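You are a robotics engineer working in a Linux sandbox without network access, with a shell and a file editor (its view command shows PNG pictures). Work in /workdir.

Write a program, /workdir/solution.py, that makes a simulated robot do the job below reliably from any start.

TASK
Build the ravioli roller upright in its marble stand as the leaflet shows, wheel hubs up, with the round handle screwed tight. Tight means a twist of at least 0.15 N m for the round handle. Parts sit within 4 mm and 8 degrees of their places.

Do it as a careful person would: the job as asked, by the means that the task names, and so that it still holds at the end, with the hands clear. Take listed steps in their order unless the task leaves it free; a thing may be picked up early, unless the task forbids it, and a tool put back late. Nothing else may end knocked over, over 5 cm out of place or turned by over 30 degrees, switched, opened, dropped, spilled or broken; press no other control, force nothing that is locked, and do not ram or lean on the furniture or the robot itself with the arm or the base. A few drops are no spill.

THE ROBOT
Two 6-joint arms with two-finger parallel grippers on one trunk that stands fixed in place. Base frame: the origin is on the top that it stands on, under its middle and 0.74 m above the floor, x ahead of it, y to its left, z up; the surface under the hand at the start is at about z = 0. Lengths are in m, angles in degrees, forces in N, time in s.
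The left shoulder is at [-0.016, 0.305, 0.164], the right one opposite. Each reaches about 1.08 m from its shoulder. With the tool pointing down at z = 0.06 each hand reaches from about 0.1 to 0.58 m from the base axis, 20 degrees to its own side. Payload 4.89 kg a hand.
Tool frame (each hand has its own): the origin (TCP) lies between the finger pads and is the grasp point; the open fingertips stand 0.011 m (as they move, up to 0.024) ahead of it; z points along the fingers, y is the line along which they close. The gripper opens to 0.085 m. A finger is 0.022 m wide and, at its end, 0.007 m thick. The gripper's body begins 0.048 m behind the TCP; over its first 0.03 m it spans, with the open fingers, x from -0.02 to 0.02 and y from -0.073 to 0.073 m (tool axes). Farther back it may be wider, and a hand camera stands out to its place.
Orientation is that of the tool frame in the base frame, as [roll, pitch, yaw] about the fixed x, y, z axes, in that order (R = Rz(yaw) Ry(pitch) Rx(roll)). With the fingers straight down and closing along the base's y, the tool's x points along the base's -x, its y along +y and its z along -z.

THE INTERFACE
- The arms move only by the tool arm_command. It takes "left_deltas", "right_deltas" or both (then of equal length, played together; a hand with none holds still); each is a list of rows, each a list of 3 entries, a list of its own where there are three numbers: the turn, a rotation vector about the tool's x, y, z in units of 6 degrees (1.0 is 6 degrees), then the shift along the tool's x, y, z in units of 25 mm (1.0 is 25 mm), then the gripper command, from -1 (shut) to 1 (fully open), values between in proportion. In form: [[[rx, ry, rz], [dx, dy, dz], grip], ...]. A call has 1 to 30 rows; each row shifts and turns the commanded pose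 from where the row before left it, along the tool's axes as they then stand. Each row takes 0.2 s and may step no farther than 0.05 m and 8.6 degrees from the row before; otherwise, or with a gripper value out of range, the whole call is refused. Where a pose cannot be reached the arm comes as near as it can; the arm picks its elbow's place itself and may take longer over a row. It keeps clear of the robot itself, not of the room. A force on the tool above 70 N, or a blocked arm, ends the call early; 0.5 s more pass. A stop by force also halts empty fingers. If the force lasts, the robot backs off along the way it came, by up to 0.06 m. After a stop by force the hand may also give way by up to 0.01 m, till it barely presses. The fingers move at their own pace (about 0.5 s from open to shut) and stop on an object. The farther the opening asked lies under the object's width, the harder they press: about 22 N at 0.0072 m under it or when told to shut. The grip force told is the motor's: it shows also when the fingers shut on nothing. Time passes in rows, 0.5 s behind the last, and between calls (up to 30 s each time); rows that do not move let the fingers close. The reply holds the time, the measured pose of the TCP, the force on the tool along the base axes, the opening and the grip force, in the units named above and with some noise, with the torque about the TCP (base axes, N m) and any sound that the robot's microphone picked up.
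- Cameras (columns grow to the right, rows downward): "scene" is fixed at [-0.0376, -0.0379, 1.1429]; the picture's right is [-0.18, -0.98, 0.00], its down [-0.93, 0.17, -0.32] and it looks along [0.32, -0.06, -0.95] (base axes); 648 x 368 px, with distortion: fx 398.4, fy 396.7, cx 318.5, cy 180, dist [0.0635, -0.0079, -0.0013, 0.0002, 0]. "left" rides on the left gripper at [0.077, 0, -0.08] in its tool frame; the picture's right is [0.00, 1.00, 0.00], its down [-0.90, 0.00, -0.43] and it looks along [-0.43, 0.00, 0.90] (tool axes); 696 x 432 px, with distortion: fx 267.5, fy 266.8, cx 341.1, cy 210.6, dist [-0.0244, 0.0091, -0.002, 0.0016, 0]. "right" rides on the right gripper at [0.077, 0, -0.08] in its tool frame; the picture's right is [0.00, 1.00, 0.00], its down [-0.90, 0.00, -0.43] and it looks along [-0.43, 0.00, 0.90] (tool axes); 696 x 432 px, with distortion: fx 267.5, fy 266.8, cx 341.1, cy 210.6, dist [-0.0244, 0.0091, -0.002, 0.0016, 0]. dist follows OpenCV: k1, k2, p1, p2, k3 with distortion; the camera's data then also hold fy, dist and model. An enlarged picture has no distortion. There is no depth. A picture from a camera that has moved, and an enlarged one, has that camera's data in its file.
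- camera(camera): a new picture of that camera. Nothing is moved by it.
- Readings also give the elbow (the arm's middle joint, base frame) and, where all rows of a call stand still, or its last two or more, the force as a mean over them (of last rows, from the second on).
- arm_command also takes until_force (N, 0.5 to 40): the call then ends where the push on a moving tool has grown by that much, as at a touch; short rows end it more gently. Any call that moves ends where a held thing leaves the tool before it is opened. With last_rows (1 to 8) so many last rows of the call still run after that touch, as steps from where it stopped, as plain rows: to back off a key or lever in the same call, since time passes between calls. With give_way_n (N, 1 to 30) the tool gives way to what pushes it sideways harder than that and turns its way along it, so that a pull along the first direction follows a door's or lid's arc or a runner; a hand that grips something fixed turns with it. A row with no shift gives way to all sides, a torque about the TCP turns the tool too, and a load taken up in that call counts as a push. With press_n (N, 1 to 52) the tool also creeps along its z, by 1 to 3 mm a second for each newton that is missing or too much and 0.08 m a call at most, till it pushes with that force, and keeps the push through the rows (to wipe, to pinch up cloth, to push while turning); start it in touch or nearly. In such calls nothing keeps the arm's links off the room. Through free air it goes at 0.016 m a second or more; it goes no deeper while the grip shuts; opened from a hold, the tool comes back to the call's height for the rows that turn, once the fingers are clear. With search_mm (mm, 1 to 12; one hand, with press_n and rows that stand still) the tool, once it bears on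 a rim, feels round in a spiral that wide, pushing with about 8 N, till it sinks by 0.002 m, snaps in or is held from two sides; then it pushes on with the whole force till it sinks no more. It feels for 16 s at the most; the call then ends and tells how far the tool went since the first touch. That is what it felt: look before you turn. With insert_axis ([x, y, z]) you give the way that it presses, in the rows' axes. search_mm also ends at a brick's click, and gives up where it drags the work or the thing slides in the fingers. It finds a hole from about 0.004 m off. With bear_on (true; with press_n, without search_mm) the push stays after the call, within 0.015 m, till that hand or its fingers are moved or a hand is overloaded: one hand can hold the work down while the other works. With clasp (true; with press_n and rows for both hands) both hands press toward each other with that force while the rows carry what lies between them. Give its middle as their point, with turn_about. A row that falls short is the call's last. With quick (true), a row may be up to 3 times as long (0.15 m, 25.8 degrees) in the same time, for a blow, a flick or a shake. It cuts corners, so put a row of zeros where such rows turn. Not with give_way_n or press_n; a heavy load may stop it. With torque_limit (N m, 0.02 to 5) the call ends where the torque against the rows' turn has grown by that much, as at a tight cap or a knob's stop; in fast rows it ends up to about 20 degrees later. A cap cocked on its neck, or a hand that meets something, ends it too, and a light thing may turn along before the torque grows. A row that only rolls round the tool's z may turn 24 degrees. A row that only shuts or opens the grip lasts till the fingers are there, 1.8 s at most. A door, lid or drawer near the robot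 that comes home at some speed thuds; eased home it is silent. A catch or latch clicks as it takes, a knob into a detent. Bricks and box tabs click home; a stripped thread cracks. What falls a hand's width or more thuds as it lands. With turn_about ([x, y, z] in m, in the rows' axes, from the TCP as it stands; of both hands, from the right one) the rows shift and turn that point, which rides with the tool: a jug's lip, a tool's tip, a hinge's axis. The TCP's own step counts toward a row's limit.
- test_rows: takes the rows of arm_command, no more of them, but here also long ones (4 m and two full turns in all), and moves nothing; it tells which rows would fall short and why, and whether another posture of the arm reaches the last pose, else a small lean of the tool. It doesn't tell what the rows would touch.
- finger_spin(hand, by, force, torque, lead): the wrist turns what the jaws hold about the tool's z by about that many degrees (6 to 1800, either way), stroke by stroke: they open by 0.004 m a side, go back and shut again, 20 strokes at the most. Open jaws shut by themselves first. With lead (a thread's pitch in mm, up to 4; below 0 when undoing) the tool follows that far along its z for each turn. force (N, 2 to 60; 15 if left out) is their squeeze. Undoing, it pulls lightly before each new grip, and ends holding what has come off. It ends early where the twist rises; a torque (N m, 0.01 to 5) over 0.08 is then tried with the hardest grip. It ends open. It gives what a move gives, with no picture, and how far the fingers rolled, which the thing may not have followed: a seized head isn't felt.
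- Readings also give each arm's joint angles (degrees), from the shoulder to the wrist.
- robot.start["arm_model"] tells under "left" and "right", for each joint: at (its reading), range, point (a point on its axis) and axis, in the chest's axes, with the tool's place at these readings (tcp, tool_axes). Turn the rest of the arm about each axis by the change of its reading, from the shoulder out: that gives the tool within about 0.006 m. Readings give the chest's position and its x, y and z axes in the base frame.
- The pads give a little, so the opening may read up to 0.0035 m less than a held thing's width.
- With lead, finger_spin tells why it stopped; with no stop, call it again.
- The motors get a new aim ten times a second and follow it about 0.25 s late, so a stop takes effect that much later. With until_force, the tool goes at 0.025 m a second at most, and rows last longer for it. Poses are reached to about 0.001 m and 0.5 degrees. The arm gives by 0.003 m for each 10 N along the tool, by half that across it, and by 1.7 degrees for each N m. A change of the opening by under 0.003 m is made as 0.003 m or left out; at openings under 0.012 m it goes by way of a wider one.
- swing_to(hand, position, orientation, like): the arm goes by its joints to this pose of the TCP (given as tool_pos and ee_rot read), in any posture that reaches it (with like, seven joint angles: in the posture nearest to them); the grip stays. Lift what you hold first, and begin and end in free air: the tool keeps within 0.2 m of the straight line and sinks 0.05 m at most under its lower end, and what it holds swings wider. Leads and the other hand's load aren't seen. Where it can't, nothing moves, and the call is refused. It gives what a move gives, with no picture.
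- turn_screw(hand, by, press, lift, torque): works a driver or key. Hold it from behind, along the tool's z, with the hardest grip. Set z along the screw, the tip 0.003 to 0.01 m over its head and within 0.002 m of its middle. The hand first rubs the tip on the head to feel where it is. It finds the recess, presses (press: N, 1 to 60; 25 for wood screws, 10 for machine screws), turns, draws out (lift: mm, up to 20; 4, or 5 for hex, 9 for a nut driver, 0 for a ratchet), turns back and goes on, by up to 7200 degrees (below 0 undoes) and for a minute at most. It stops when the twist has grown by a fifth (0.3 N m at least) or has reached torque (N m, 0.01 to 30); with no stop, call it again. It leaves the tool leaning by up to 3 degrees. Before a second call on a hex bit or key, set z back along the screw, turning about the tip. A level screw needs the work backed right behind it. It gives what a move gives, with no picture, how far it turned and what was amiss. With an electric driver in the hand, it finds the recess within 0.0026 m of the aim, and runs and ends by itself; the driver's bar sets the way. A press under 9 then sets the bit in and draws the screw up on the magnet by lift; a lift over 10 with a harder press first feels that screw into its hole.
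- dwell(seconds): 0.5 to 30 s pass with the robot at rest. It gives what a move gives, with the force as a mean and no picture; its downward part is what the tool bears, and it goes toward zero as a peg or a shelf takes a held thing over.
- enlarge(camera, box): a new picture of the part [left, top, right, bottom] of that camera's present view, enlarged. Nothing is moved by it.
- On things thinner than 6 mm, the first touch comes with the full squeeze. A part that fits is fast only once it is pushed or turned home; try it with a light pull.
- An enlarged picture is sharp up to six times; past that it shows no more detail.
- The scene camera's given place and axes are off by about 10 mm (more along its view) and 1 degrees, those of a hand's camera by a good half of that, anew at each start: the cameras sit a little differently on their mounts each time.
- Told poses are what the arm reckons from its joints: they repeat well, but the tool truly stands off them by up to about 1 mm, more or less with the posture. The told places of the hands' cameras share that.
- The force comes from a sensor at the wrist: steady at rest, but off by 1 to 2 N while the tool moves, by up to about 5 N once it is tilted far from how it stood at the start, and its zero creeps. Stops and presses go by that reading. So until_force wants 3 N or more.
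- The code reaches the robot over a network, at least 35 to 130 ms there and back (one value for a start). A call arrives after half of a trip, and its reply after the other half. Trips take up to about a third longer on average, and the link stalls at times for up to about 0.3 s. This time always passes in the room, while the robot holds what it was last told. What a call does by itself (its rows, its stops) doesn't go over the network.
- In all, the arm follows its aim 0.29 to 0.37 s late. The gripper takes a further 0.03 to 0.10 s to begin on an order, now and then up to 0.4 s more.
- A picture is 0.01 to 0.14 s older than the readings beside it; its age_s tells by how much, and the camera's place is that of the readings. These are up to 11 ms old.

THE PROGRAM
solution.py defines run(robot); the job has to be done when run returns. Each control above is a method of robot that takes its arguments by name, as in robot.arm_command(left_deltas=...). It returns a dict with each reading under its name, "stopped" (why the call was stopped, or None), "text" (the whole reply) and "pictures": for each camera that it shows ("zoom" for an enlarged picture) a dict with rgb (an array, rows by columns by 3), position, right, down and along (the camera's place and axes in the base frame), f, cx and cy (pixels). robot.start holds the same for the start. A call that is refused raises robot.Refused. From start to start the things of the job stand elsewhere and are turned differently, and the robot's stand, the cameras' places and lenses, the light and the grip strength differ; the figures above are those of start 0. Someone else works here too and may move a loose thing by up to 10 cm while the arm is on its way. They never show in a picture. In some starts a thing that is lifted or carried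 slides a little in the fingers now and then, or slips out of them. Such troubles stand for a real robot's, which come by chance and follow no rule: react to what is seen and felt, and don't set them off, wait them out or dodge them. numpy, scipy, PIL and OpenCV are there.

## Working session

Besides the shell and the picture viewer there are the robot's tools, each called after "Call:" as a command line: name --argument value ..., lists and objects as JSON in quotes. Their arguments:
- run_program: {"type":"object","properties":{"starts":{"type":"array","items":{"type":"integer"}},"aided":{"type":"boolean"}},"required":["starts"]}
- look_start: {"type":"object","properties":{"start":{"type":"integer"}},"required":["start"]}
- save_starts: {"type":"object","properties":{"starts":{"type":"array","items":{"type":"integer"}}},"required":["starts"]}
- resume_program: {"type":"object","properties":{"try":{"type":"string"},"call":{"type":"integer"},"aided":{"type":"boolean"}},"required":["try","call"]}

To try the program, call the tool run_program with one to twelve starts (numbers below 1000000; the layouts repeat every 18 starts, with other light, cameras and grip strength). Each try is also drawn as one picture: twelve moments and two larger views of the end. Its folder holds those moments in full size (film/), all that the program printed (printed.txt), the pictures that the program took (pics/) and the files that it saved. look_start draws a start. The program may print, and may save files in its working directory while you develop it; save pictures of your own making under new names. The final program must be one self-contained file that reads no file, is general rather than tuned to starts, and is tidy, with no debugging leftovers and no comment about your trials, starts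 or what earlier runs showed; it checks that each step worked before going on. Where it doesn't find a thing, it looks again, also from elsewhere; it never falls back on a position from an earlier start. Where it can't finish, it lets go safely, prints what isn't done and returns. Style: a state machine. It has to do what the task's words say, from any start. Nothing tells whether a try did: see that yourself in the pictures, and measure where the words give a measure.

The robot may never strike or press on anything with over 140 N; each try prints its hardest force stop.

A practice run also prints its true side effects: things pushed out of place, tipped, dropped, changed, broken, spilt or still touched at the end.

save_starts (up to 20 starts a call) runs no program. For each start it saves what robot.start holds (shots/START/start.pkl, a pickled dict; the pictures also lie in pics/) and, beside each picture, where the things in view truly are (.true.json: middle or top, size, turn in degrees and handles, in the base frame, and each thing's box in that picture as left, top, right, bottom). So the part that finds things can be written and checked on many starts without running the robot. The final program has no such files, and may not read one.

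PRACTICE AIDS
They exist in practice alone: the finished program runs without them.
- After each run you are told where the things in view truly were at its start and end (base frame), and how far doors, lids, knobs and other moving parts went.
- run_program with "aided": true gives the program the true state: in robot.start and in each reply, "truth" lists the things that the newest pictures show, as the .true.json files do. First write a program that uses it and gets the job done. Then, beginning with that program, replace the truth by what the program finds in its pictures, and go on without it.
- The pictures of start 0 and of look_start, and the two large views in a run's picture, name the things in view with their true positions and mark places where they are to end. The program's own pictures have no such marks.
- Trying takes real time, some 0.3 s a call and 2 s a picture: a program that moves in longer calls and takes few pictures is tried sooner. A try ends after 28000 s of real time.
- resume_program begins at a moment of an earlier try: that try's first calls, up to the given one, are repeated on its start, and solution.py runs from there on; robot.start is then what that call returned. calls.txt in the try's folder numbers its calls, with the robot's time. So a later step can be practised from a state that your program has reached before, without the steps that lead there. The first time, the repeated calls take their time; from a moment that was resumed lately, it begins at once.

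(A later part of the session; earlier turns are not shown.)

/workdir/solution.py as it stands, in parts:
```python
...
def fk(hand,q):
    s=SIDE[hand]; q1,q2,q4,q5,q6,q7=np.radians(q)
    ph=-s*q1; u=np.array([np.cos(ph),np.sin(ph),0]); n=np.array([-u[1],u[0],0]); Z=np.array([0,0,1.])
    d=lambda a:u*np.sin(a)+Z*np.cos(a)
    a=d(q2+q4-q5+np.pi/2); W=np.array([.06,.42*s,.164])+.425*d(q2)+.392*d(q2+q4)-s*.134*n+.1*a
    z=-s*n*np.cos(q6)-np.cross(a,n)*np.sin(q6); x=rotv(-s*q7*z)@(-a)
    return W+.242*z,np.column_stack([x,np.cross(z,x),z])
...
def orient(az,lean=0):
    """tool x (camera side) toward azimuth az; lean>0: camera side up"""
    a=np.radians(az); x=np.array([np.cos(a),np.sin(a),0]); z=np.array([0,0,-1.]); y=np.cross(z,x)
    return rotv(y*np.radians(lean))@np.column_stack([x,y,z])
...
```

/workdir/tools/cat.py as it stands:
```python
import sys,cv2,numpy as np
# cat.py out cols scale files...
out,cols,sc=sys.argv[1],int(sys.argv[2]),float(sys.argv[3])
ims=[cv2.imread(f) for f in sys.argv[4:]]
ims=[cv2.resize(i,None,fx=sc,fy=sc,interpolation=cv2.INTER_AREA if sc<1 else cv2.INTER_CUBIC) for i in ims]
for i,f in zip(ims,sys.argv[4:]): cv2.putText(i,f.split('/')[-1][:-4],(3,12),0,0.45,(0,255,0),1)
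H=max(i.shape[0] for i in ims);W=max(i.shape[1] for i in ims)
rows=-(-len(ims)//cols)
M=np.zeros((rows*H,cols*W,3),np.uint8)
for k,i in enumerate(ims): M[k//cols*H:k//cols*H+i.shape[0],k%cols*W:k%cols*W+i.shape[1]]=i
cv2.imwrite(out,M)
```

View /workdir/v/a.png

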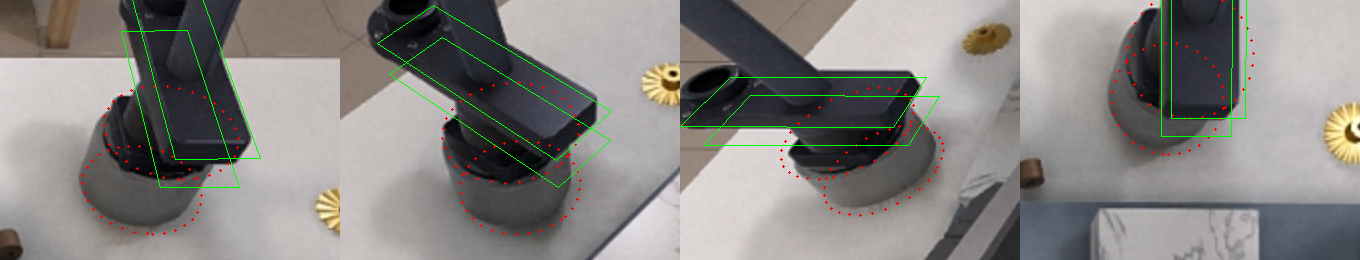

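```bash
cd /workdir
cat > src/10_head.py <<'E'
"""Builds the ravioli roller upright in its marble stand.

The hand cameras find the parts and are calibrated on the marble's pattern. Wheels and spacers
are held with the hand leaning, so that the rod passes in front of it and each can be carried
down to its seat. A part that can't be taken that way where it lies is first set on a free spot.
Every move is checked against a model of the robot and of the things around it.
"""
import itertools
from collections import namedtuple

import cv2
import numpy as np
from scipy.ndimage import map_coordinates
from scipy.optimize import least_squares
from scipy.spatial.transform import Rotation

MM = 0.001
EYE = np.eye(3)
UP = EYE[2]
HANDS = ("left", "right")
SIDE = {"left": 1, "right": -1}

# The parts. A part's frame has its origin in the middle of its foot and z along its axis.
Shape = namedtuple("Shape", "name height width rings")      # rings: (radius, height) of its outline
SHAPES = {
    "axle": Shape("axle", 0.240, 0.022, ()),
    "wheel": Shape("fluted wheel", 0.013, 0.020, ((0.028, 0.0015), (0.010, 0.013))),
    "long": Shape("long spacer", 0.030, 0.025, ((0.0125, 0.0), (0.0125, 0.030))),
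    "short": Shape("short spacer", 0.016, 0.025, ((0.0125, 0.0), (0.0125, 0.016))),
    "handle": Shape("round handle", 0.070, 0.026, ((0.0105, 0.0), (0.013, 0.024), (0.013, 0.060), (0.011, 0.070))),
}
LEAFLET = ("axle", "wheel", "long", "wheel", "short", "wheel", "short", "wheel", "long", "wheel", "handle")
AXLE_WOOD = 0.070
ROD_RADIUS = 0.004
BORE_RADIUS = 0.0045
THREAD_PITCH_MM = 1.25
BOARD_HALF = np.array([0.15, 0.31])
BOARD_TOP = 0.012
STAND_HALF = 0.068
STAND_TOP = BOARD_TOP + 0.040
SOCKET_DEPTH = 0.028


class Setback(Exception):
    """A step did not work; the state machine decides how to go on."""


# ---------------------------------------------------------------- frames

def unit(v):
    v = np.asarray(v, float)
    return v / np.linalg.norm(v, axis=-1, keepdims=True)


def turn(rotation_vector):
    return Rotation.from_rotvec(rotation_vector).as_matrix()


def turn_of(matrix):
    return Rotation.from_matrix(matrix).as_rotvec()


def about(axis, degrees):
    return turn(np.asarray(axis, float) * np.radians(degrees))


def angle_between(a, b):
    return np.degrees(np.arccos(np.clip(unit(a) @ unit(b), -1, 1)))


def axes_along(z):
    """Axes whose third one is z, with the first one as near to straight up as it can be."""
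    z = unit(z)
    x = UP if abs(z[2]) < 0.7 else EYE[0]
    x = unit(x - z * (x @ z))
    return np.column_stack([x, np.cross(z, x), z])


class Pose:
    def __init__(self, p=(0, 0, 0), R=EYE):
        self.p, self.R = np.array(p, float), np.array(R, float)

    def __matmul__(self, other):
        return Pose(self.p + self.R @ other.p, self.R @ other.R)

    def inverse(self):
        return Pose(-self.R.T @ self.p, self.R.T)

    def apply(self, points):
        return np.asarray(points) @ self.R.T + self.p

    def local(self, points):
        return (np.asarray(points) - self.p) @ self.R

    def shifted(self, by):
        return Pose(self.p + by, self.R)

    def spun(self, degrees):
        return Pose(self.p, self.R @ about(UP, degrees))

    def toward(self, other, share):
        return Pose(self.p + (other.p - self.p) * share, self.R @ turn(turn_of(self.R.T @ other.R) * share))

    def gap(self, other):
        """Distance and angle in degrees to another pose."""
        return np.linalg.norm(other.p - self.p), np.degrees(np.linalg.norm(turn_of(self.R.T @ other.R)))

    @property
    def z(self):
        return self.R[:, 2]


def tool_axes(azimuth, lean):
    """The tool pointing down with its camera toward the azimuth, then leaning so that the camera rises."""
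    return about(UP, azimuth) @ np.diag([1.0, -1.0, -1.0]) @ about(EYE[1], lean)


E
cat > src/20_model.py <<'E'
# ---------------------------------------------------------------- the robot's shape

UPPER_ARM, FOREARM, WRIST_OFFSET, WRIST_LINK, TOOL_LENGTH = 0.425, 0.392, 0.134, 0.100, 0.242
JOINT_LOW = np.array([-160.0, -85.0, 15.0, -58.0, 18.0, -168.0])
JOINT_HIGH = np.array([160.0, 100.0, 160.0, 255.0, 162.0, 168.0])
CAMERA_MOUNT = Pose([0.077, 0, -0.08], np.column_stack([[0, 1, 0], unit([-0.9026, 0, -0.4305]),
                                                        unit([-0.4305, 0, 0.9026])]))
FULL_OPENING = 0.085


def arm_base(hand):
    return np.array([0.06, 0.42 * SIDE[hand], 0.164])


def forward(hand, joints):
    """For rows of joint angles: TCP places, tool axes and the links as capsules (end, end, radius)."""
    side, base = SIDE[hand], arm_base(hand)
    q = np.radians(np.atleast_2d(joints)).T[:, :, None]
    out = EYE[0] * np.cos(q[0]) - side * EYE[1] * np.sin(q[0])
    across = np.cross(UP, out)
    inner = -side * across
    link = [out * np.sin(a) + UP * np.cos(a) for a in (q[1], q[1] + q[2], q[1] + q[2] - q[3] + np.pi / 2)]
    elbow = base + UPPER_ARM * link[0]
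    wrist = elbow + FOREARM * link[1]
    centre = wrist + WRIST_OFFSET * inner + WRIST_LINK * link[2]
    z = inner * np.cos(q[4]) - np.cross(link[2], across) * np.sin(q[4])
    x = -link[2] * np.cos(q[5]) + side * np.cross(z, link[2]) * np.sin(q[5])
    shoulder = base + 0 * out
    capsules = [(shoulder - 0.12 * UP, shoulder + 0.02 * UP, 0.068),
                (shoulder, shoulder + 0.158 * inner, 0.062),
                (shoulder + 0.138 * inner, elbow + 0.138 * inner, 0.055),
                (elbow + 0.02 * inner, elbow + 0.147 * inner, 0.060),
                (elbow + 0.007 * inner, wrist + 0.007 * inner, 0.042),
                (wrist - 0.013 * inner, wrist + 0.127 * inner, 0.043),
                (centre - 0.112 * link[2], centre + 0.010 * link[2], 0.043),
                (centre - 0.020 * z, centre + 0.080 * z, 0.043)]
    return centre + TOOL_LENGTH * z, np.stack([x, np.cross(z, x), z], -1), capsules


def tool_pose(hand, joints):
    p, R, _ = forward(hand, joints)
    return Pose(p[0], R[0])


def inverse(hand, poses):
    """Rows of joint angles for tool poses, elbow up; NaN where a pose is out of reach."""
    side = SIDE[hand]
    R = np.array([pose.R for pose in poses])
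    x, z = R[:, :, 0], R[:, :, 2]
    centre = np.array([pose.p for pose in poses]) - TOOL_LENGTH * z - arm_base(hand)

    def dot(a, b):
        return (a * b).sum(-1)

    with np.errstate(invalid="ignore", divide="ignore"):
        heading = np.arctan2(centre[:, 1], centre[:, 0]) + side * np.arcsin(WRIST_OFFSET / np.hypot(*centre.T[:2]))
        out = np.column_stack([np.cos(heading), np.sin(heading), 0 * heading])
        across = np.cross(UP, out)
        link = unit(np.cross(z, across))
        wrist = centre - WRIST_LINK * link
        reach, height = dot(wrist, out), wrist[:, 2]
        bend = np.arccos((reach ** 2 + height ** 2 - UPPER_ARM ** 2 - FOREARM ** 2) / (2 * UPPER_ARM * FOREARM))
        lift = np.arctan2(reach, height) - np.arctan2(FOREARM * np.sin(bend), UPPER_ARM + FOREARM * np.cos(bend))
        pitch = lift + bend + np.pi / 2 - np.arctan2(dot(link, out), link[:, 2])
        q = np.degrees(np.column_stack([-side * heading, lift, bend, (pitch + 1.3) % (2 * np.pi) - 1.3,
                                        np.arccos(-side * dot(z, across)),
                                        -side * np.arctan2(dot(np.cross(-link, x), z), dot(-link, x))]))
        q[~((q >= JOINT_LOW) & (q <= JOINT_HIGH)).all(1)] = np.nan
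    return q


def fingertip(opening):
    """How far the fingertips stand ahead of the TCP."""
    return 0.024 - 0.057 + np.sqrt(0.057 ** 2 - (opening / 2 - 0.0064) ** 2)


def hand_spheres(opening):
    """The hand as rows of x, y, z, radius and the room that each sphere is to be given."""
    half, tip = opening / 2 / MM, fingertip(opening) / MM
    outer, inner = np.array([half + 24, tip - 49]), np.array([half + 6.5, tip - 43])
    finger = [(x, half + y, tip, 0, 0) for x in (-11, 0, 11) for y in (0, 7)]
    finger += [(x, half + 3.5, tip - z, 3.5, 0) for x in (-8, 0, 8) for z in (3.5, 10, 17, 25, 33)]
    finger += [(0, half + 7, tip - z, 8, 0) for z in (12, 22, 32)]
    for x in (-8, 8):
        finger += [(x, *inner, 8, 2), (x, *outer, 9, 2), (x, *(inner + (13, -67)) / 2, 11, 2)]
        finger += [(x, *(outer + ((64, -68) - outer) * t), 11, 2) for t in (0.5, 1)]
    rows = finger + [(x, -y, z, r, room) for x, y, z, r, room in finger]
    rows += [(0, y, -68, 20, 2) for y in (-22, 0, 22)]
    rows += [(-43, y, z, 13, 3) for y in (-7, 7) for z in (-74, -94)]
    rows += [(-54, y, z, 0, 3) for y in (-14, 14) for z in (-63, -104)]
    rows += [(0, 0, z, 41, 4) for z in (-105, -130)]
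    rows += [(79, 0, -82, 21, 2), (50, 0, -99, 10, 2)]
    return np.array(rows, float) * MM


class Solid:
    """A box or a cylinder along z, with rounded edges; a cylinder of no radius is a capsule."""

    def __init__(self, pose, half, rounding=0.0):
        self.pose, self.half, self.rounding = pose, np.array(half, float), rounding
        extent = self.half if len(half) == 3 else self.half[[0, 0, 1]]
        self.reach = np.abs(pose.R) @ extent + rounding

    @classmethod
    def capsule(cls, a, b, radius):
        a, b = np.ravel(a), np.ravel(b)
        return cls(Pose((a + b) / 2, axes_along(b - a)), (0, np.linalg.norm(b - a) / 2), radius)

    def distance(self, points):
        p = np.abs(self.pose.local(points))
        if len(self.half) == 2:
            p = np.stack([np.hypot(p[..., 0], p[..., 1]), p[..., 2]], -1)
        p -= self.half
        return np.linalg.norm(np.maximum(p, 0), axis=-1) + np.minimum(p.max(-1), 0) - self.rounding


def arm_solids(hand, joints, opening):
    p, R, capsules = forward(hand, joints)
    tool = Pose(p[0], R[0])
    width = 0.075 if opening > 0.04 else 0.068
    return [Solid.capsule(*c) for c in capsules] + [
        Solid(tool @ Pose([0.02, 0, -0.10]), (0.08, 0.04, 0.045)),
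        Solid(tool @ Pose([0, 0, -0.03]), (0.02, width, 0.054))]


POST = [Solid(Pose([-0.002, 0, 0.04]), (0.052, 0.04)),
        Solid(Pose([-0.03, 0, 0.098]), (0.104, 0.032, 0.016)),
        Solid.capsule([-0.007, 0, 0.1], [-0.23, 0, 1.1], 0.03)]


# ---------------------------------------------------------------- what stands around

class Part:
    def __init__(self, kind, pose):
        self.kind, self.shape, self.pose = kind, SHAPES[kind], pose
        self.misses = 0

    @property
    def middle(self):
        return self.pose.apply([0, 0, (AXLE_WOOD if self.kind == "axle" else self.shape.height) / 2])

    def solids(self):
        def piece(low, high, *across):
            return Solid(self.pose @ Pose([0, 0, (low + high) / 2]), (*across, (high - low) / 2))

        half, height = self.shape.width / 2, self.shape.height
        if self.kind == "axle":
            return [piece(0, AXLE_WOOD, half, half), piece(AXLE_WOOD, height, ROD_RADIUS)]
        if self.kind == "wheel":
            return [piece(0, 0.0035, 0.028), piece(0, height, half)]
        return [piece(0, height, half)]

    def spheres(self):
        """The part in its own frame, in the form of hand_spheres."""
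        half, height = self.shape.width / 2, self.shape.height
        if self.kind == "wheel":
            rows = [(0.02 * np.cos(a), 0.02 * np.sin(a), 0.004, 0.01) for a in np.arange(8) * np.pi / 4]
        elif self.kind == "axle":
            rows = [(0, 0, z, 0.016 if z < AXLE_WOOD else 0.008) for z in np.arange(0.01, height, 0.015)]
        else:
            rows = [(0, 0, z, half * 1.2) for z in np.arange(0.007, height, 0.008)]
        return np.column_stack([rows, np.zeros(len(rows))])


class Scene:
    """What is known of the table, and how much room a posture of an arm has there."""

    def __init__(self):
        self.board = None
        self.stand = None
        self.loose = []
        self.built = []
        self.unknown = []

    def room_solids(self):
        """The table, the limits of the work space, and the leaflet, cloths and wall around the board."""
        solids = [Solid(Pose([0.3, 0, -0.5]), (2, 2, 0.5)), Solid(Pose([-0.9, 0, 0]), (0.5, 2, 2))]
        solids += [Solid(Pose([0, 1.38 * side, 0]), (2, 0.5, 2)) for side in (-1, 1)]
        if self.board is None:
            return solids + [Solid(Pose([0, 0, 0]), (2, 2, 0.27)), Solid(Pose([1.12, 0, 0]), (0.5, 2, 2))]
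        slope = about(EYE[1], -55)
        far, end = BOARD_HALF
        return solids + [
            Solid(self.board, (*BOARD_HALF, BOARD_TOP)),
            Solid(self.board @ Pose([0.865, 0, 0]), (0.5, 2, 2)),
            Solid(self.board @ Pose([far + 0.012, 0.255, 0], slope) @ Pose([0.17, 0, -0.1]), (0.175, 0.29, 0.1)),
            Solid(self.board @ Pose([far + 0.14, -0.15, 0]), (0.04, 0.08, 0.055), 0.06),
            Solid(self.board @ Pose([0.1, -end - 0.24, 0]), (0.15, 0.12, 0.04), 0.04)]

    def solids(self, without=()):
        solids = self.room_solids() + POST + self.unknown
        if self.stand is not None:
            solids.append(Solid(self.stand, (STAND_HALF, STAND_HALF, STAND_TOP)))
        for part in self.loose + self.built:
            if part not in without:
                solids += part.solids()
        return solids

    def support(self, point):
        """Height of the surface under a point."""
        if self.stand is not None and (np.abs(self.stand.local(point)[:2]) < STAND_HALF).all():
            return STAND_TOP
        return BOARD_TOP if (np.abs(self.board.local(point)[:2]) < BOARD_HALF).all() else 0.0


ARM_ROOM = 0.010
ENOUGH_ROOM = 0.030


def arm_spheres(capsules):
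    """Spheres along the capsules: their centres by posture, their radii and their links' numbers."""
    centres, radii, links = [], [], []
    for number, (a, b, radius) in enumerate(capsules):
        count = int(np.linalg.norm(a[0] - b[0]) / 0.04) + 2
        centres += [a + (b - a) * t for t in np.linspace(0, 1, count)]
        radii += [radius] * count
        links += [number] * count
    return np.stack(centres, 1), np.array(radii), np.array(links)


def clearance(hand, joints, spheres, solids):
    """The least spare room of each posture, with these spheres on the tool; below zero it is not safe."""
    joints = np.atleast_2d(joints)
    result = np.full(len(joints), -1.0)
    valid = ~np.isnan(joints).any(1)
    if not valid.any():
        return result
    p, R, capsules = forward(hand, joints[valid])
    centres, radii, links = arm_spheres(capsules)
    moving = links >= 2
    points = np.concatenate([centres[:, moving], np.einsum("nij,kj->nki", R, spheres[:, :3]) + p[:, None]], 1)
    radii = np.concatenate([radii[moving] + ARM_ROOM, spheres[:, 3] + spheres[:, 4]])
    links = np.concatenate([links[moving], np.full(len(spheres), len(capsules))])
    room = np.full(points.shape[:2], ENOUGH_ROOM)
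    for solid in solids:
        near = (np.abs(points - solid.pose.p) < solid.reach + (radii + ENOUGH_ROOM)[:, None]).all(-1)
        if near.any():
            room[near] = np.minimum(room[near], solid.distance(points[near]) - radii[np.nonzero(near)[1]])
    for number, first in ((0, 5), (1, 5), (2, 5), (4, 8)):
        a, b, radius = capsules[number]
        offset, span = points[:, links >= first] - a[:, None], (b - a)[:, None]
        share = np.clip((offset * span).sum(-1) / (span * span).sum(-1), 0, 1)
        gap = np.linalg.norm(offset - share[..., None] * span, axis=-1) - radius - radii[links >= first] - 0.004
        room[:, links >= first] = np.minimum(room[:, links >= first], gap)
    result[valid] = room.min(1)
    return result


# ---------------------------------------------------------------- paths

TRAVEL_ROOM = 0.012
JOINT_LEVER = np.array([1.0, 1.0, 0.8, 0.5, 0.45, 0.2])


def joint_distance(a, b):
    return np.linalg.norm((np.asarray(a) - b) * JOINT_LEVER, axis=-1)


def plan_path(hand, start, goal, spheres, solids, rng):
    """Corners of a free path in joint space, or None."""
    at_ends = clearance(hand, [start, goal], spheres, solids)

    def free(a, b):
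        steps = np.linspace(a, b, int(joint_distance(a, b) / 1.2) + 2)
        wanted = np.minimum.reduce([np.full(len(steps), TRAVEL_ROOM)] + [
            room - MM + joint_distance(steps, end) * 0.0006 for end, room in zip((start, goal), at_ends)])
        return all((clearance(hand, steps[k], spheres, solids) >= wanted[k]).all()
                   for k in (slice(4, None, 8), slice(None)) if len(steps[k]))

    def shortened(path):
        kept = [0]
        while kept[-1] < len(path) - 1:
            kept.append(next(k for k in range(len(path) - 1, kept[-1], -1)
                             if k == kept[-1] + 1 or free(path[kept[-1]], path[k])))
        return [path[k] for k in kept]

    if free(start, goal):
        return [start, goal]
    ends = [tool_pose(hand, q) for q in (start, goal)]
    for height in (0.16, 0.24, 0.32, 0.40):
        raised = inverse(hand, [pose.shifted(UP * max(height - pose.p[2], 0.01)) for pose in ends])
        path = [start, *raised[~np.isnan(raised).any(1)], goal]
        if all(free(a, b) for a, b in zip(path, path[1:])):
            return shortened(path)

    low = np.maximum(np.minimum(start, goal) - (35, 45, 45, 50, 45, 50), JOINT_LOW)
    high = np.minimum(np.maximum(start, goal) + (35, 20, 25, 50, 45, 50), JOINT_HIGH)
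    trees = ([[start]], [[goal]])
    for attempt in range(500):
        grown, other = trees[attempt % 2], trees[1 - attempt % 2]
        aim = rng.uniform(low, high)
        branch = min(grown, key=lambda path: joint_distance(path[-1], aim))
        new = branch[-1] + (aim - branch[-1]) * min(1, rng.uniform(6, 30) / joint_distance(branch[-1], aim))
        if not free(branch[-1], new):
            continue
        grown.append(branch + [new])
        meeting = min(other, key=lambda path: joint_distance(path[-1], new))
        if free(new, meeting[-1]):
            path = grown[-1] + meeting[::-1]
            return shortened(path if attempt % 2 == 0 else path[::-1])
    return None


E
cat > src/30_arm.py <<'E'
# ---------------------------------------------------------------- moving an arm

ROW_SHIFT, ROW_TURN, MOST_ROWS = 0.025, 6.0, 30
PARKED = np.array([80.0, -42.0, 102.0, 60.0, 90.0, 60.0])


class Arm:
    """One arm with its hand, its camera and what it holds."""

    def __init__(self, robot, hand, scene, readings):
        self.robot, self.hand, self.scene, self.readings = robot, hand, scene, readings
        self.other = None
        self.mount = CAMERA_MOUNT
        self.asked_opening = FULL_OPENING
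        self.held = None            # the part in the fingers
        self.in_hand = None         # its pose in the tool frame
        self.rng = np.random.default_rng(0)

    def reading(self, name):
        return np.array(self.readings[f"{self.hand}_{name}"], float)

    @property
    def pose(self):
        return Pose(self.reading("tool_pos"), Rotation.from_euler("xyz", self.reading("ee_rot"), True).as_matrix())

    @property
    def joints(self):
        return self.reading("joint angles")[[0, 1, 3, 4, 5, 6]]

    @property
    def opening(self):
        return float(self.reading("opening"))

    @property
    def parked_joints(self):
        return PARKED * (1, 1, 1, 1, 1, 1)

    def call(self, control, **arguments):
        reply = getattr(self.robot, control)(**arguments)
        self.readings.update(reply)
        return reply

    def spheres(self):
        spheres = hand_spheres(self.opening)
        if self.held is None:
            return spheres
        load = self.held.spheres()
        load[:, :3] = self.in_hand.apply(load[:, :3])
        return np.vstack([spheres, load])

    def obstacles(self, without=(), other_parked=True):
        joints = self.other.parked_joints if other_parked else self.other.joints
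        return self.scene.solids(without) + arm_solids(self.other.hand, joints, FULL_OPENING)

    def rows(self, poses):
        """Rows for arm_command that lead through the poses."""
        rows, at = [], self.pose
        grip = float(np.clip(2 * self.asked_opening / FULL_OPENING - 1, -1, 1))
        for goal in poses:
            distance, angle = at.gap(goal)
            count, start = int(max(distance / 0.049, angle / 8.4)) + 1, at
            for k in range(count):
                after = start.toward(goal, (k + 1) / count)
                step = at.inverse() @ after
                rows.append([(np.degrees(turn_of(step.R)) / ROW_TURN).tolist(), (step.p / ROW_SHIFT).tolist(), grip])
                at = after
        return rows

    def command(self, poses, **options):
        """Runs one call; tells why it ended early, or None."""
        return self.call("arm_command", **{f"{self.hand}_deltas": self.rows(poses)}, **options)["stopped"]

    def follow(self, poses):
        count = -(-len(poses) // (MOST_ROWS - 3))
        for chunk in np.array_split(np.arange(len(poses)), count):
            stopped = self.command([poses[k] for k in chunk])
            distance, angle = self.pose.gap(poses[chunk[-1]])
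            if stopped or distance > 0.008 or angle > 4:
                raise Setback(f"the {self.hand} arm did not get where it was sent ({stopped})")

    def between(self, goal, step):
        start = self.pose
        distance, angle = start.gap(goal)
        count = min(int(max(distance / step, angle / 6)) + 1, MOST_ROWS - 2)
        return [start.toward(goal, (k + 1) / count) for k in range(count)]

    def straight(self, goal, step=0.02):
        self.follow(self.between(goal, step))

    def settle(self, goal):
        """Goes straight to a near pose and takes out what is left of the error."""
        for _ in range(3):
            distance, angle = self.pose.gap(goal)
            if distance < 0.3 * MM and angle < 0.25:
                return
            self.straight(goal, 0.015)

    def feel(self, goal, force=5.0, step=0.004):
        """Goes straight toward a pose till the tool touches something; tells why it stopped, or None."""
        return self.command(self.between(goal, step), until_force=force)

    def grip(self, opening):
        self.asked_opening = min(opening, FULL_OPENING)
        self.command_still()

    def command_still(self, count=1, **options):
        grip = float(np.clip(2 * self.asked_opening / FULL_OPENING - 1, -1, 1))
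        return self.call("arm_command", **{f"{self.hand}_deltas": [[[0, 0, 0], [0, 0, 0], grip]] * count}, **options)

    def travel(self, joints):
        """Goes to a posture by a free path, after the other arm has made room."""
        self.other.park()
        self.run_path(joints, self.obstacles())

    def park(self):
        if joint_distance(self.joints, self.parked_joints) > 3:
            self.run_path(self.parked_joints, self.obstacles(other_parked=False))

    def run_path(self, goal, solids):
        path = plan_path(self.hand, self.joints, goal, self.spheres(), solids, self.rng)
        if path is None:
            raise Setback(f"no free path for the {self.hand} arm")
        pace = 0.03 if self.held else 0.042
        for a, b in zip(path, path[1:]):
            dense = np.linspace(a, b, 60)
            p, R, _ = forward(self.hand, dense)
            turns = np.degrees(np.linalg.norm(turn_of(R[:-1].transpose(0, 2, 1) @ R[1:]), axis=1))
            effort = np.maximum.reduce([np.linalg.norm(np.diff(p, axis=0), axis=1) / pace, turns / 7.5,
                                        np.abs(np.diff(dense, axis=0)).max(1) / 9])
            effort = np.concatenate([[0], np.cumsum(effort)])
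            marks = np.interp(np.linspace(0, effort[-1], int(effort[-1]) + 2)[1:], effort, np.linspace(0, 1, 60))
            self.follow([tool_pose(self.hand, a + (b - a) * t) for t in marks])


E
cat > exp/dev.py <<'E'


# ======== development helpers
import pickle, time
KIND={s.name:k for k,s in SHAPES.items()}
def true_part(t):
    k=KIND[t['name']]; z=about(UP,t['yaw'])@about(EYE[1],t['tilt'])@UP
    return Part(k,Pose(np.array(t['centre'])-z*SHAPES[k].height/2,axes_along(z)))
def make(robot):
    sc=Scene(); rd=dict(robot.start); A={h:Arm(robot,h,sc,rd) for h in HANDS}
    A['left'].other,A['right'].other=A['right'],A['left']
    return sc,A
LOG=[]
def snap(arm,tag,P=None,rad=None,box=None):
    if P is not None:
        v=(arm.pose@arm.mount).local(P); u,w,k=341.1+267.5*v[0]/v[2],210.6+267.5*v[1]/v[2],267.5*rad/v[2]
        box=[int(max(0,u-k)),int(max(0,w-k)),int(min(696,u+k)),int(min(432,w+k))]
    r=arm.robot.camera(camera=arm.hand) if box is None else arm.robot.enlarge(camera=arm.hand,box=box)
    pic=dict(r['pictures'][arm.hand if box is None else 'zoom']); pic.update(tag=tag,hand=arm.hand,tool=(arm.pose.p,arm.pose.R),joints=arm.joints,ojoints=arm.other.joints,opening=arm.opening,truth=r.get('truth'))
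    cv2.imwrite(f'p{len(LOG):02d}_{tag}.png',pic.pop('rgb')[:,:,::-1]); LOG.append(pic); pickle.dump(LOG,open('log.pkl','wb')); return pic
def looking(P,az,dist,lean=25.5):
    R=tool_axes(az,lean); return Pose(np.array(P)-R@CAMERA_MOUNT.z*dist-R@CAMERA_MOUNT.p,R)
def begin(A):
    for a in A.values():
        p=a.pose; a.straight(Pose([p.p[0],p.p[1],.40],p.R),.04); a.straight(Pose([min(p.p[0],.48),p.p[1],.40],p.R),.04)
E
cat > x.sh <<'E'
#!/bin/bash
cd /workdir; cat src/[1-8]*.py exp/dev.py exp/$1.py > solution.py
E
cat > exp/e3.py <<'E'
def run(robot):
    sc,A=make(robot); begin(A)
    for h in HANDS:
        a=A[h]; s=SIDE[h]
        for k,(x,y) in enumerate(((.42,.16),(.22,-.1))):
            t=time.time(); q=inverse(h,[looking([x,y*s,0],180,.5)])[0]; print(q); a.travel(q); print('travel',time.time()-t, a.pose.gap(tool_pose(h,q)))
            p=snap(a,f'{h}{k}')
    print(A['left'].joints)
E
./x.sh e3; python - <<'E'
exec(open('solution.py').read())
for h in HANDS:
    q=np.array([[20,10,100,60,60,100.],[-30,-10,120,160,120,-100.]]); print(inverse(h,[tool_pose(h,x) for x in q]), tool_pose(h,PARKED).p)
    print(inverse(h,[looking([.42,.16*SIDE[h],0],180,.5),looking([.22,-.1*SIDE[h],0],180,.5)]))
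import sys; sys.path.insert(0,'exp'); import base
print(base.fk('right',q[1])[1]-tool_pose('right',q[1]).R, base.orient(30,40)-tool_axes(30,40))
sc=Scene(); t=time.time(); print(clearance('left',np.tile(PARKED,(100,1)),hand_spheres(.085),sc.solids()+arm_solids('right',PARKED,.085))[0],time.time()-t)
E
```

```text
[[  20.   10.  100.   60.   60.  100.]
 [ -30.  -10.  120.  160.  120. -100.]] [-0.04503115  0.24398603  0.43383655]
[[13.73786932  9.5692533  69.84352707 54.55305726 84.13194804 12.44341122]
 [47.17460502 14.10508231 65.94604721 62.08677819 71.59395352 44.24060309]]
[[  20.   10.  100.   60.   60.  100.]
 [ -30.  -10.  120.  160.  120. -100.]] [-0.04503115 -0.24398603  0.43383655]
[[13.73786932  9.5692533  69.84352707 54.55305726 84.13194804 12.44341122]
 [47.17460502 14.10508231 65.94604721 62.08677819 71.59395352 44.24060309]]
[[ 0.00000000e+00  1.11022302e-16  0.00000000e+00]
 [ 0.00000000e+00  2.77555756e-17  0.00000000e+00]
 [-1.11022302e-16  0.00000000e+00  0.00000000e+00]] [[ 0.00000000e+00  0.00000000e+00 -1.11022302e-16]
 [ 5.55111512e-17  0.00000000e+00  0.00000000e+00]
 [ 0.00000000e+00 -4.32318931e-17  0.00000000e+00]]
-0.171 0.012712717056274414
```

```bash
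cd /workdir; python - <<'E'
s=open('src/20_model.py').read()
s=s.replace("return solids + [Solid(Pose([0, 0, 0]), (2, 2, 0.27)), Solid(Pose([1.12, 0, 0]), (0.5, 2, 2))]",
"return solids + [Solid(Pose([x, 0, 0]), (0.5, 2, z)) for x, z in ((0.3, 0.08), (0.85, 0.27), (1.12, 2))]")
open('src/20_model.py','w').write(s)
s=open('src/30_arm.py').read()
s=s.replace('''    @property
    def parked_joints(self):
        return PARKED * (1, 1, 1, 1, 1, 1)

''','').replace("self.other.parked_joints","PARKED").replace("self.parked_joints","PARKED")
open('src/30_arm.py','w').write(s)
E
./x.sh e3
```

```text
(no output)
```

Call:
run_program --starts '[11,8]' --aided true

```text
start 11: the program ran to its end; ended at 24 s after 15 calls; force stops 0; side effects: none; picture: runs/006_start11/film.png
truly, at the start (base frame, m): marble stand middle [0.195, 0.05, 0.032], turned -90.0 degrees; axle middle [0.35, -0.07, 0.023], turned 83.0 degrees; fluted wheel middle [0.01, 0.187, 0.007], turned 152.0 degrees; long spacer middle [0.084, -0.044, 0.015], turned -116.0 degrees; short spacer middle [0.062, 0.075, 0.008], turned 49.0 degrees; fluted wheel middle [0.231, 0.218, 0.019], turned -56.0 degrees; short spacer middle [0.425, -0.077, 0.012], turned -85.0 degrees; fluted wheel middle [0.23, 0.304, 0.019], turned -39.0 degrees; long spacer middle [0.191, -0.157, 0.027], turned 126.0 degrees; fluted wheel middle [0.327, 0.099, 0.019], turned -100.0 degrees; round handle middle [0.074, -0.183, 0.013], turned -170.0 degrees; ravioli roller leaflet middle [0.53, 0.3, 0.133], turned -90.0 degrees; green t-shirt middle [0.533, -0.091, 0.032], its own corners (two of the hem, then the upper outer ends) [[0.454, -0.095, 0.001], [0.526, -0.087, 0.001], [0.582, -0.189, 0.001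], [0.478, -0.014, 0.001]], the middle of its top edge [0.617, -0.113, 0.005], 21% lying open; ravioli roller board middle [0.255, 0.05, 0.012], turned -90.0 degrees
truly, at the end (base frame, m): marble stand middle [0.195, 0.05, 0.032], turned -90.0 degrees; axle middle [0.35, -0.07, 0.023], turned 83.0 degrees; fluted wheel middle [0.01, 0.187, 0.007], turned 152.0 degrees; long spacer middle [0.084, -0.044, 0.015], turned -116.0 degrees; fluted wheel middle [0.101, 0.31, 0.018], turned -24.0 degrees; short spacer middle [0.062, 0.075, 0.008], turned 49.0 degrees; fluted wheel middle [0.231, 0.218, 0.019], turned -56.0 degrees; short spacer middle [0.425, -0.077, 0.012], turned -85.0 degrees; fluted wheel middle [0.23, 0.304, 0.019], turned -39.0 degrees; long spacer middle [0.191, -0.157, 0.027], turned 126.0 degrees; fluted wheel middle [0.327, 0.099, 0.019], turned -100.0 degrees; round handle middle [0.074, -0.183, 0.013], turned -170.0 degrees; ravioli roller board middle [0.255, 0.05, 0.012], turned -90.0 degrees
[13.73786932  9.5692533  69.84352707 54.55305726 84.13194804 12.44341122]
travel 4.8324785232543945 (np.float64(0.0010740313200346171), np.float64(0.34372878479257596))
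[47.17460502 14.10508231 65.94604721 62.08677819 71.59395352 44.24060309]
travel 1.3915209770202637 (np.float64(0.0020733130047957634), np.float64(0.2592690409600482))
[13.73786932  9.5692533  69.84352707 54.55305726 84.13194804 12.44341122]
travel 3.620046377182007 (np.float64(0.0005520175143896992), np.float64(0.48781164599297605))
[47.17460502 14.10508231 65.94604721 62.08677819 71.59395352 44.24060309]
travel 1.5214893817901611 (np.float64(0.0025178993509882047), np.float64(0.543942875312111))
[ 79.4 -42.2 102.1  59.8  89.8  59.3]

start 8: the program ran to its end; ended at 22 s after 14 calls; force stops 0; side effects: none; picture: runs/006_start8/film.png
truly, at the start (base frame, m): marble stand middle [0.295, 0.05, 0.032], turned -90.0 degrees; axle middle [0.45, -0.07, 0.023], turned 84.0 degrees; fluted wheel middle [0.126, 0.0, 0.007], turned -169.0 degrees; long spacer middle [0.168, -0.134, 0.015], turned 9.0 degrees; fluted wheel middle [0.223, 0.269, 0.019], turned -73.0 degrees; short spacer middle [0.211, -0.081, 0.02], turned -37.0 degrees; fluted wheel middle [0.311, 0.179, 0.019], turned 65.0 degrees; short spacer middle [0.287, -0.094, 0.02], turned -173.0 degrees; fluted wheel middle [0.419, 0.305, 0.019], turned -132.0 degrees; long spacer middle [0.499, -0.109, 0.027], turned 103.0 degrees; fluted wheel middle [0.462, 0.207, 0.019], turned -67.0 degrees; round handle middle [0.404, -0.199, 0.025], turned -124.0 degrees; ravioli roller leaflet middle [0.625, 0.272, 0.133], turned -88.0 degrees; green t-shirt middle [0.633, -0.091, 0.032], its own corners (two of the hem, then the upper outer ends) [[0.554, -0.095, 0.001], [0.626, -0.087, 0.001], [0.682, -0.189, 0.001], [0.578, -0.014, 0.001]], the middle of its top edge [0.717, -0.113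, 0.005], 21% lying open; ravioli roller board middle [0.355, 0.05, 0.012], turned -90.0 degrees; red tea towel middle [0.46, -0.473, 0.02], its own corners [[0.569, -0.397, 0.001], [0.516, -0.496, 0.001], [0.513, -0.508, 0.013], [0.373, -0.435, 0.006]], 22% lying open
truly, at the end (base frame, m): marble stand middle [0.295, 0.05, 0.032], turned -90.0 degrees; axle middle [0.45, -0.07, 0.023], turned 84.0 degrees; fluted wheel middle [0.126, 0.0, 0.007], turned -169.0 degrees; long spacer middle [0.168, -0.134, 0.015], turned 9.0 degrees; fluted wheel middle [0.223, 0.269, 0.019], turned -73.0 degrees; short spacer middle [0.211, -0.081, 0.02], turned -37.0 degrees; fluted wheel middle [0.311, 0.179, 0.019], turned 65.0 degrees; short spacer middle [0.287, -0.094, 0.02], turned -173.0 degrees; fluted wheel middle [0.419, 0.305, 0.019], turned -132.0 degrees; long spacer middle [0.499, -0.109, 0.027], turned 103.0 degrees; fluted wheel middle [0.462, 0.207, 0.019], turned -67.0 degrees; round handle middle [0.404, -0.199, 0.025], turned -124.0 degrees; ravioli roller board middle [0.355, 0.05, 0.012], turned -90.0 degrees
[13.73786932  9.5692533  69.84352707 54.55305726 84.13194804 12.44341122]
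travel 3.593322515487671 (np.float64(0.0005210109532332531), np.float64(0.14142134726242012))
[47.17460502 14.10508231 65.94604721 62.08677819 71.59395352 44.24060309]
travel 1.309112310409546 (np.float64(0.000988436650590844), np.float64(0.1414213472624518))
[13.73786932  9.5692533  69.84352707 54.55305726 84.13194804 12.44341122]
travel 4.33605170249939 (np.float64(0.0017037975782396633), np.float64(0.3000000000000149))
[47.17460502 14.10508231 65.94604721 62.08677819 71.59395352 44.24060309]
travel 1.3633546829223633 (np.float64(0.0019587037766773427), np.float64(0.10672289349449608))
[ 79.4 -42.  101.7  59.7  89.7  59.6]
```

```bash
cd /workdir/runs; python ../tools/cat.py ../v/a.png 2 1 006_start11/p0*.png 006_start8/p0[02]*.png
```

```text
(no output)
```

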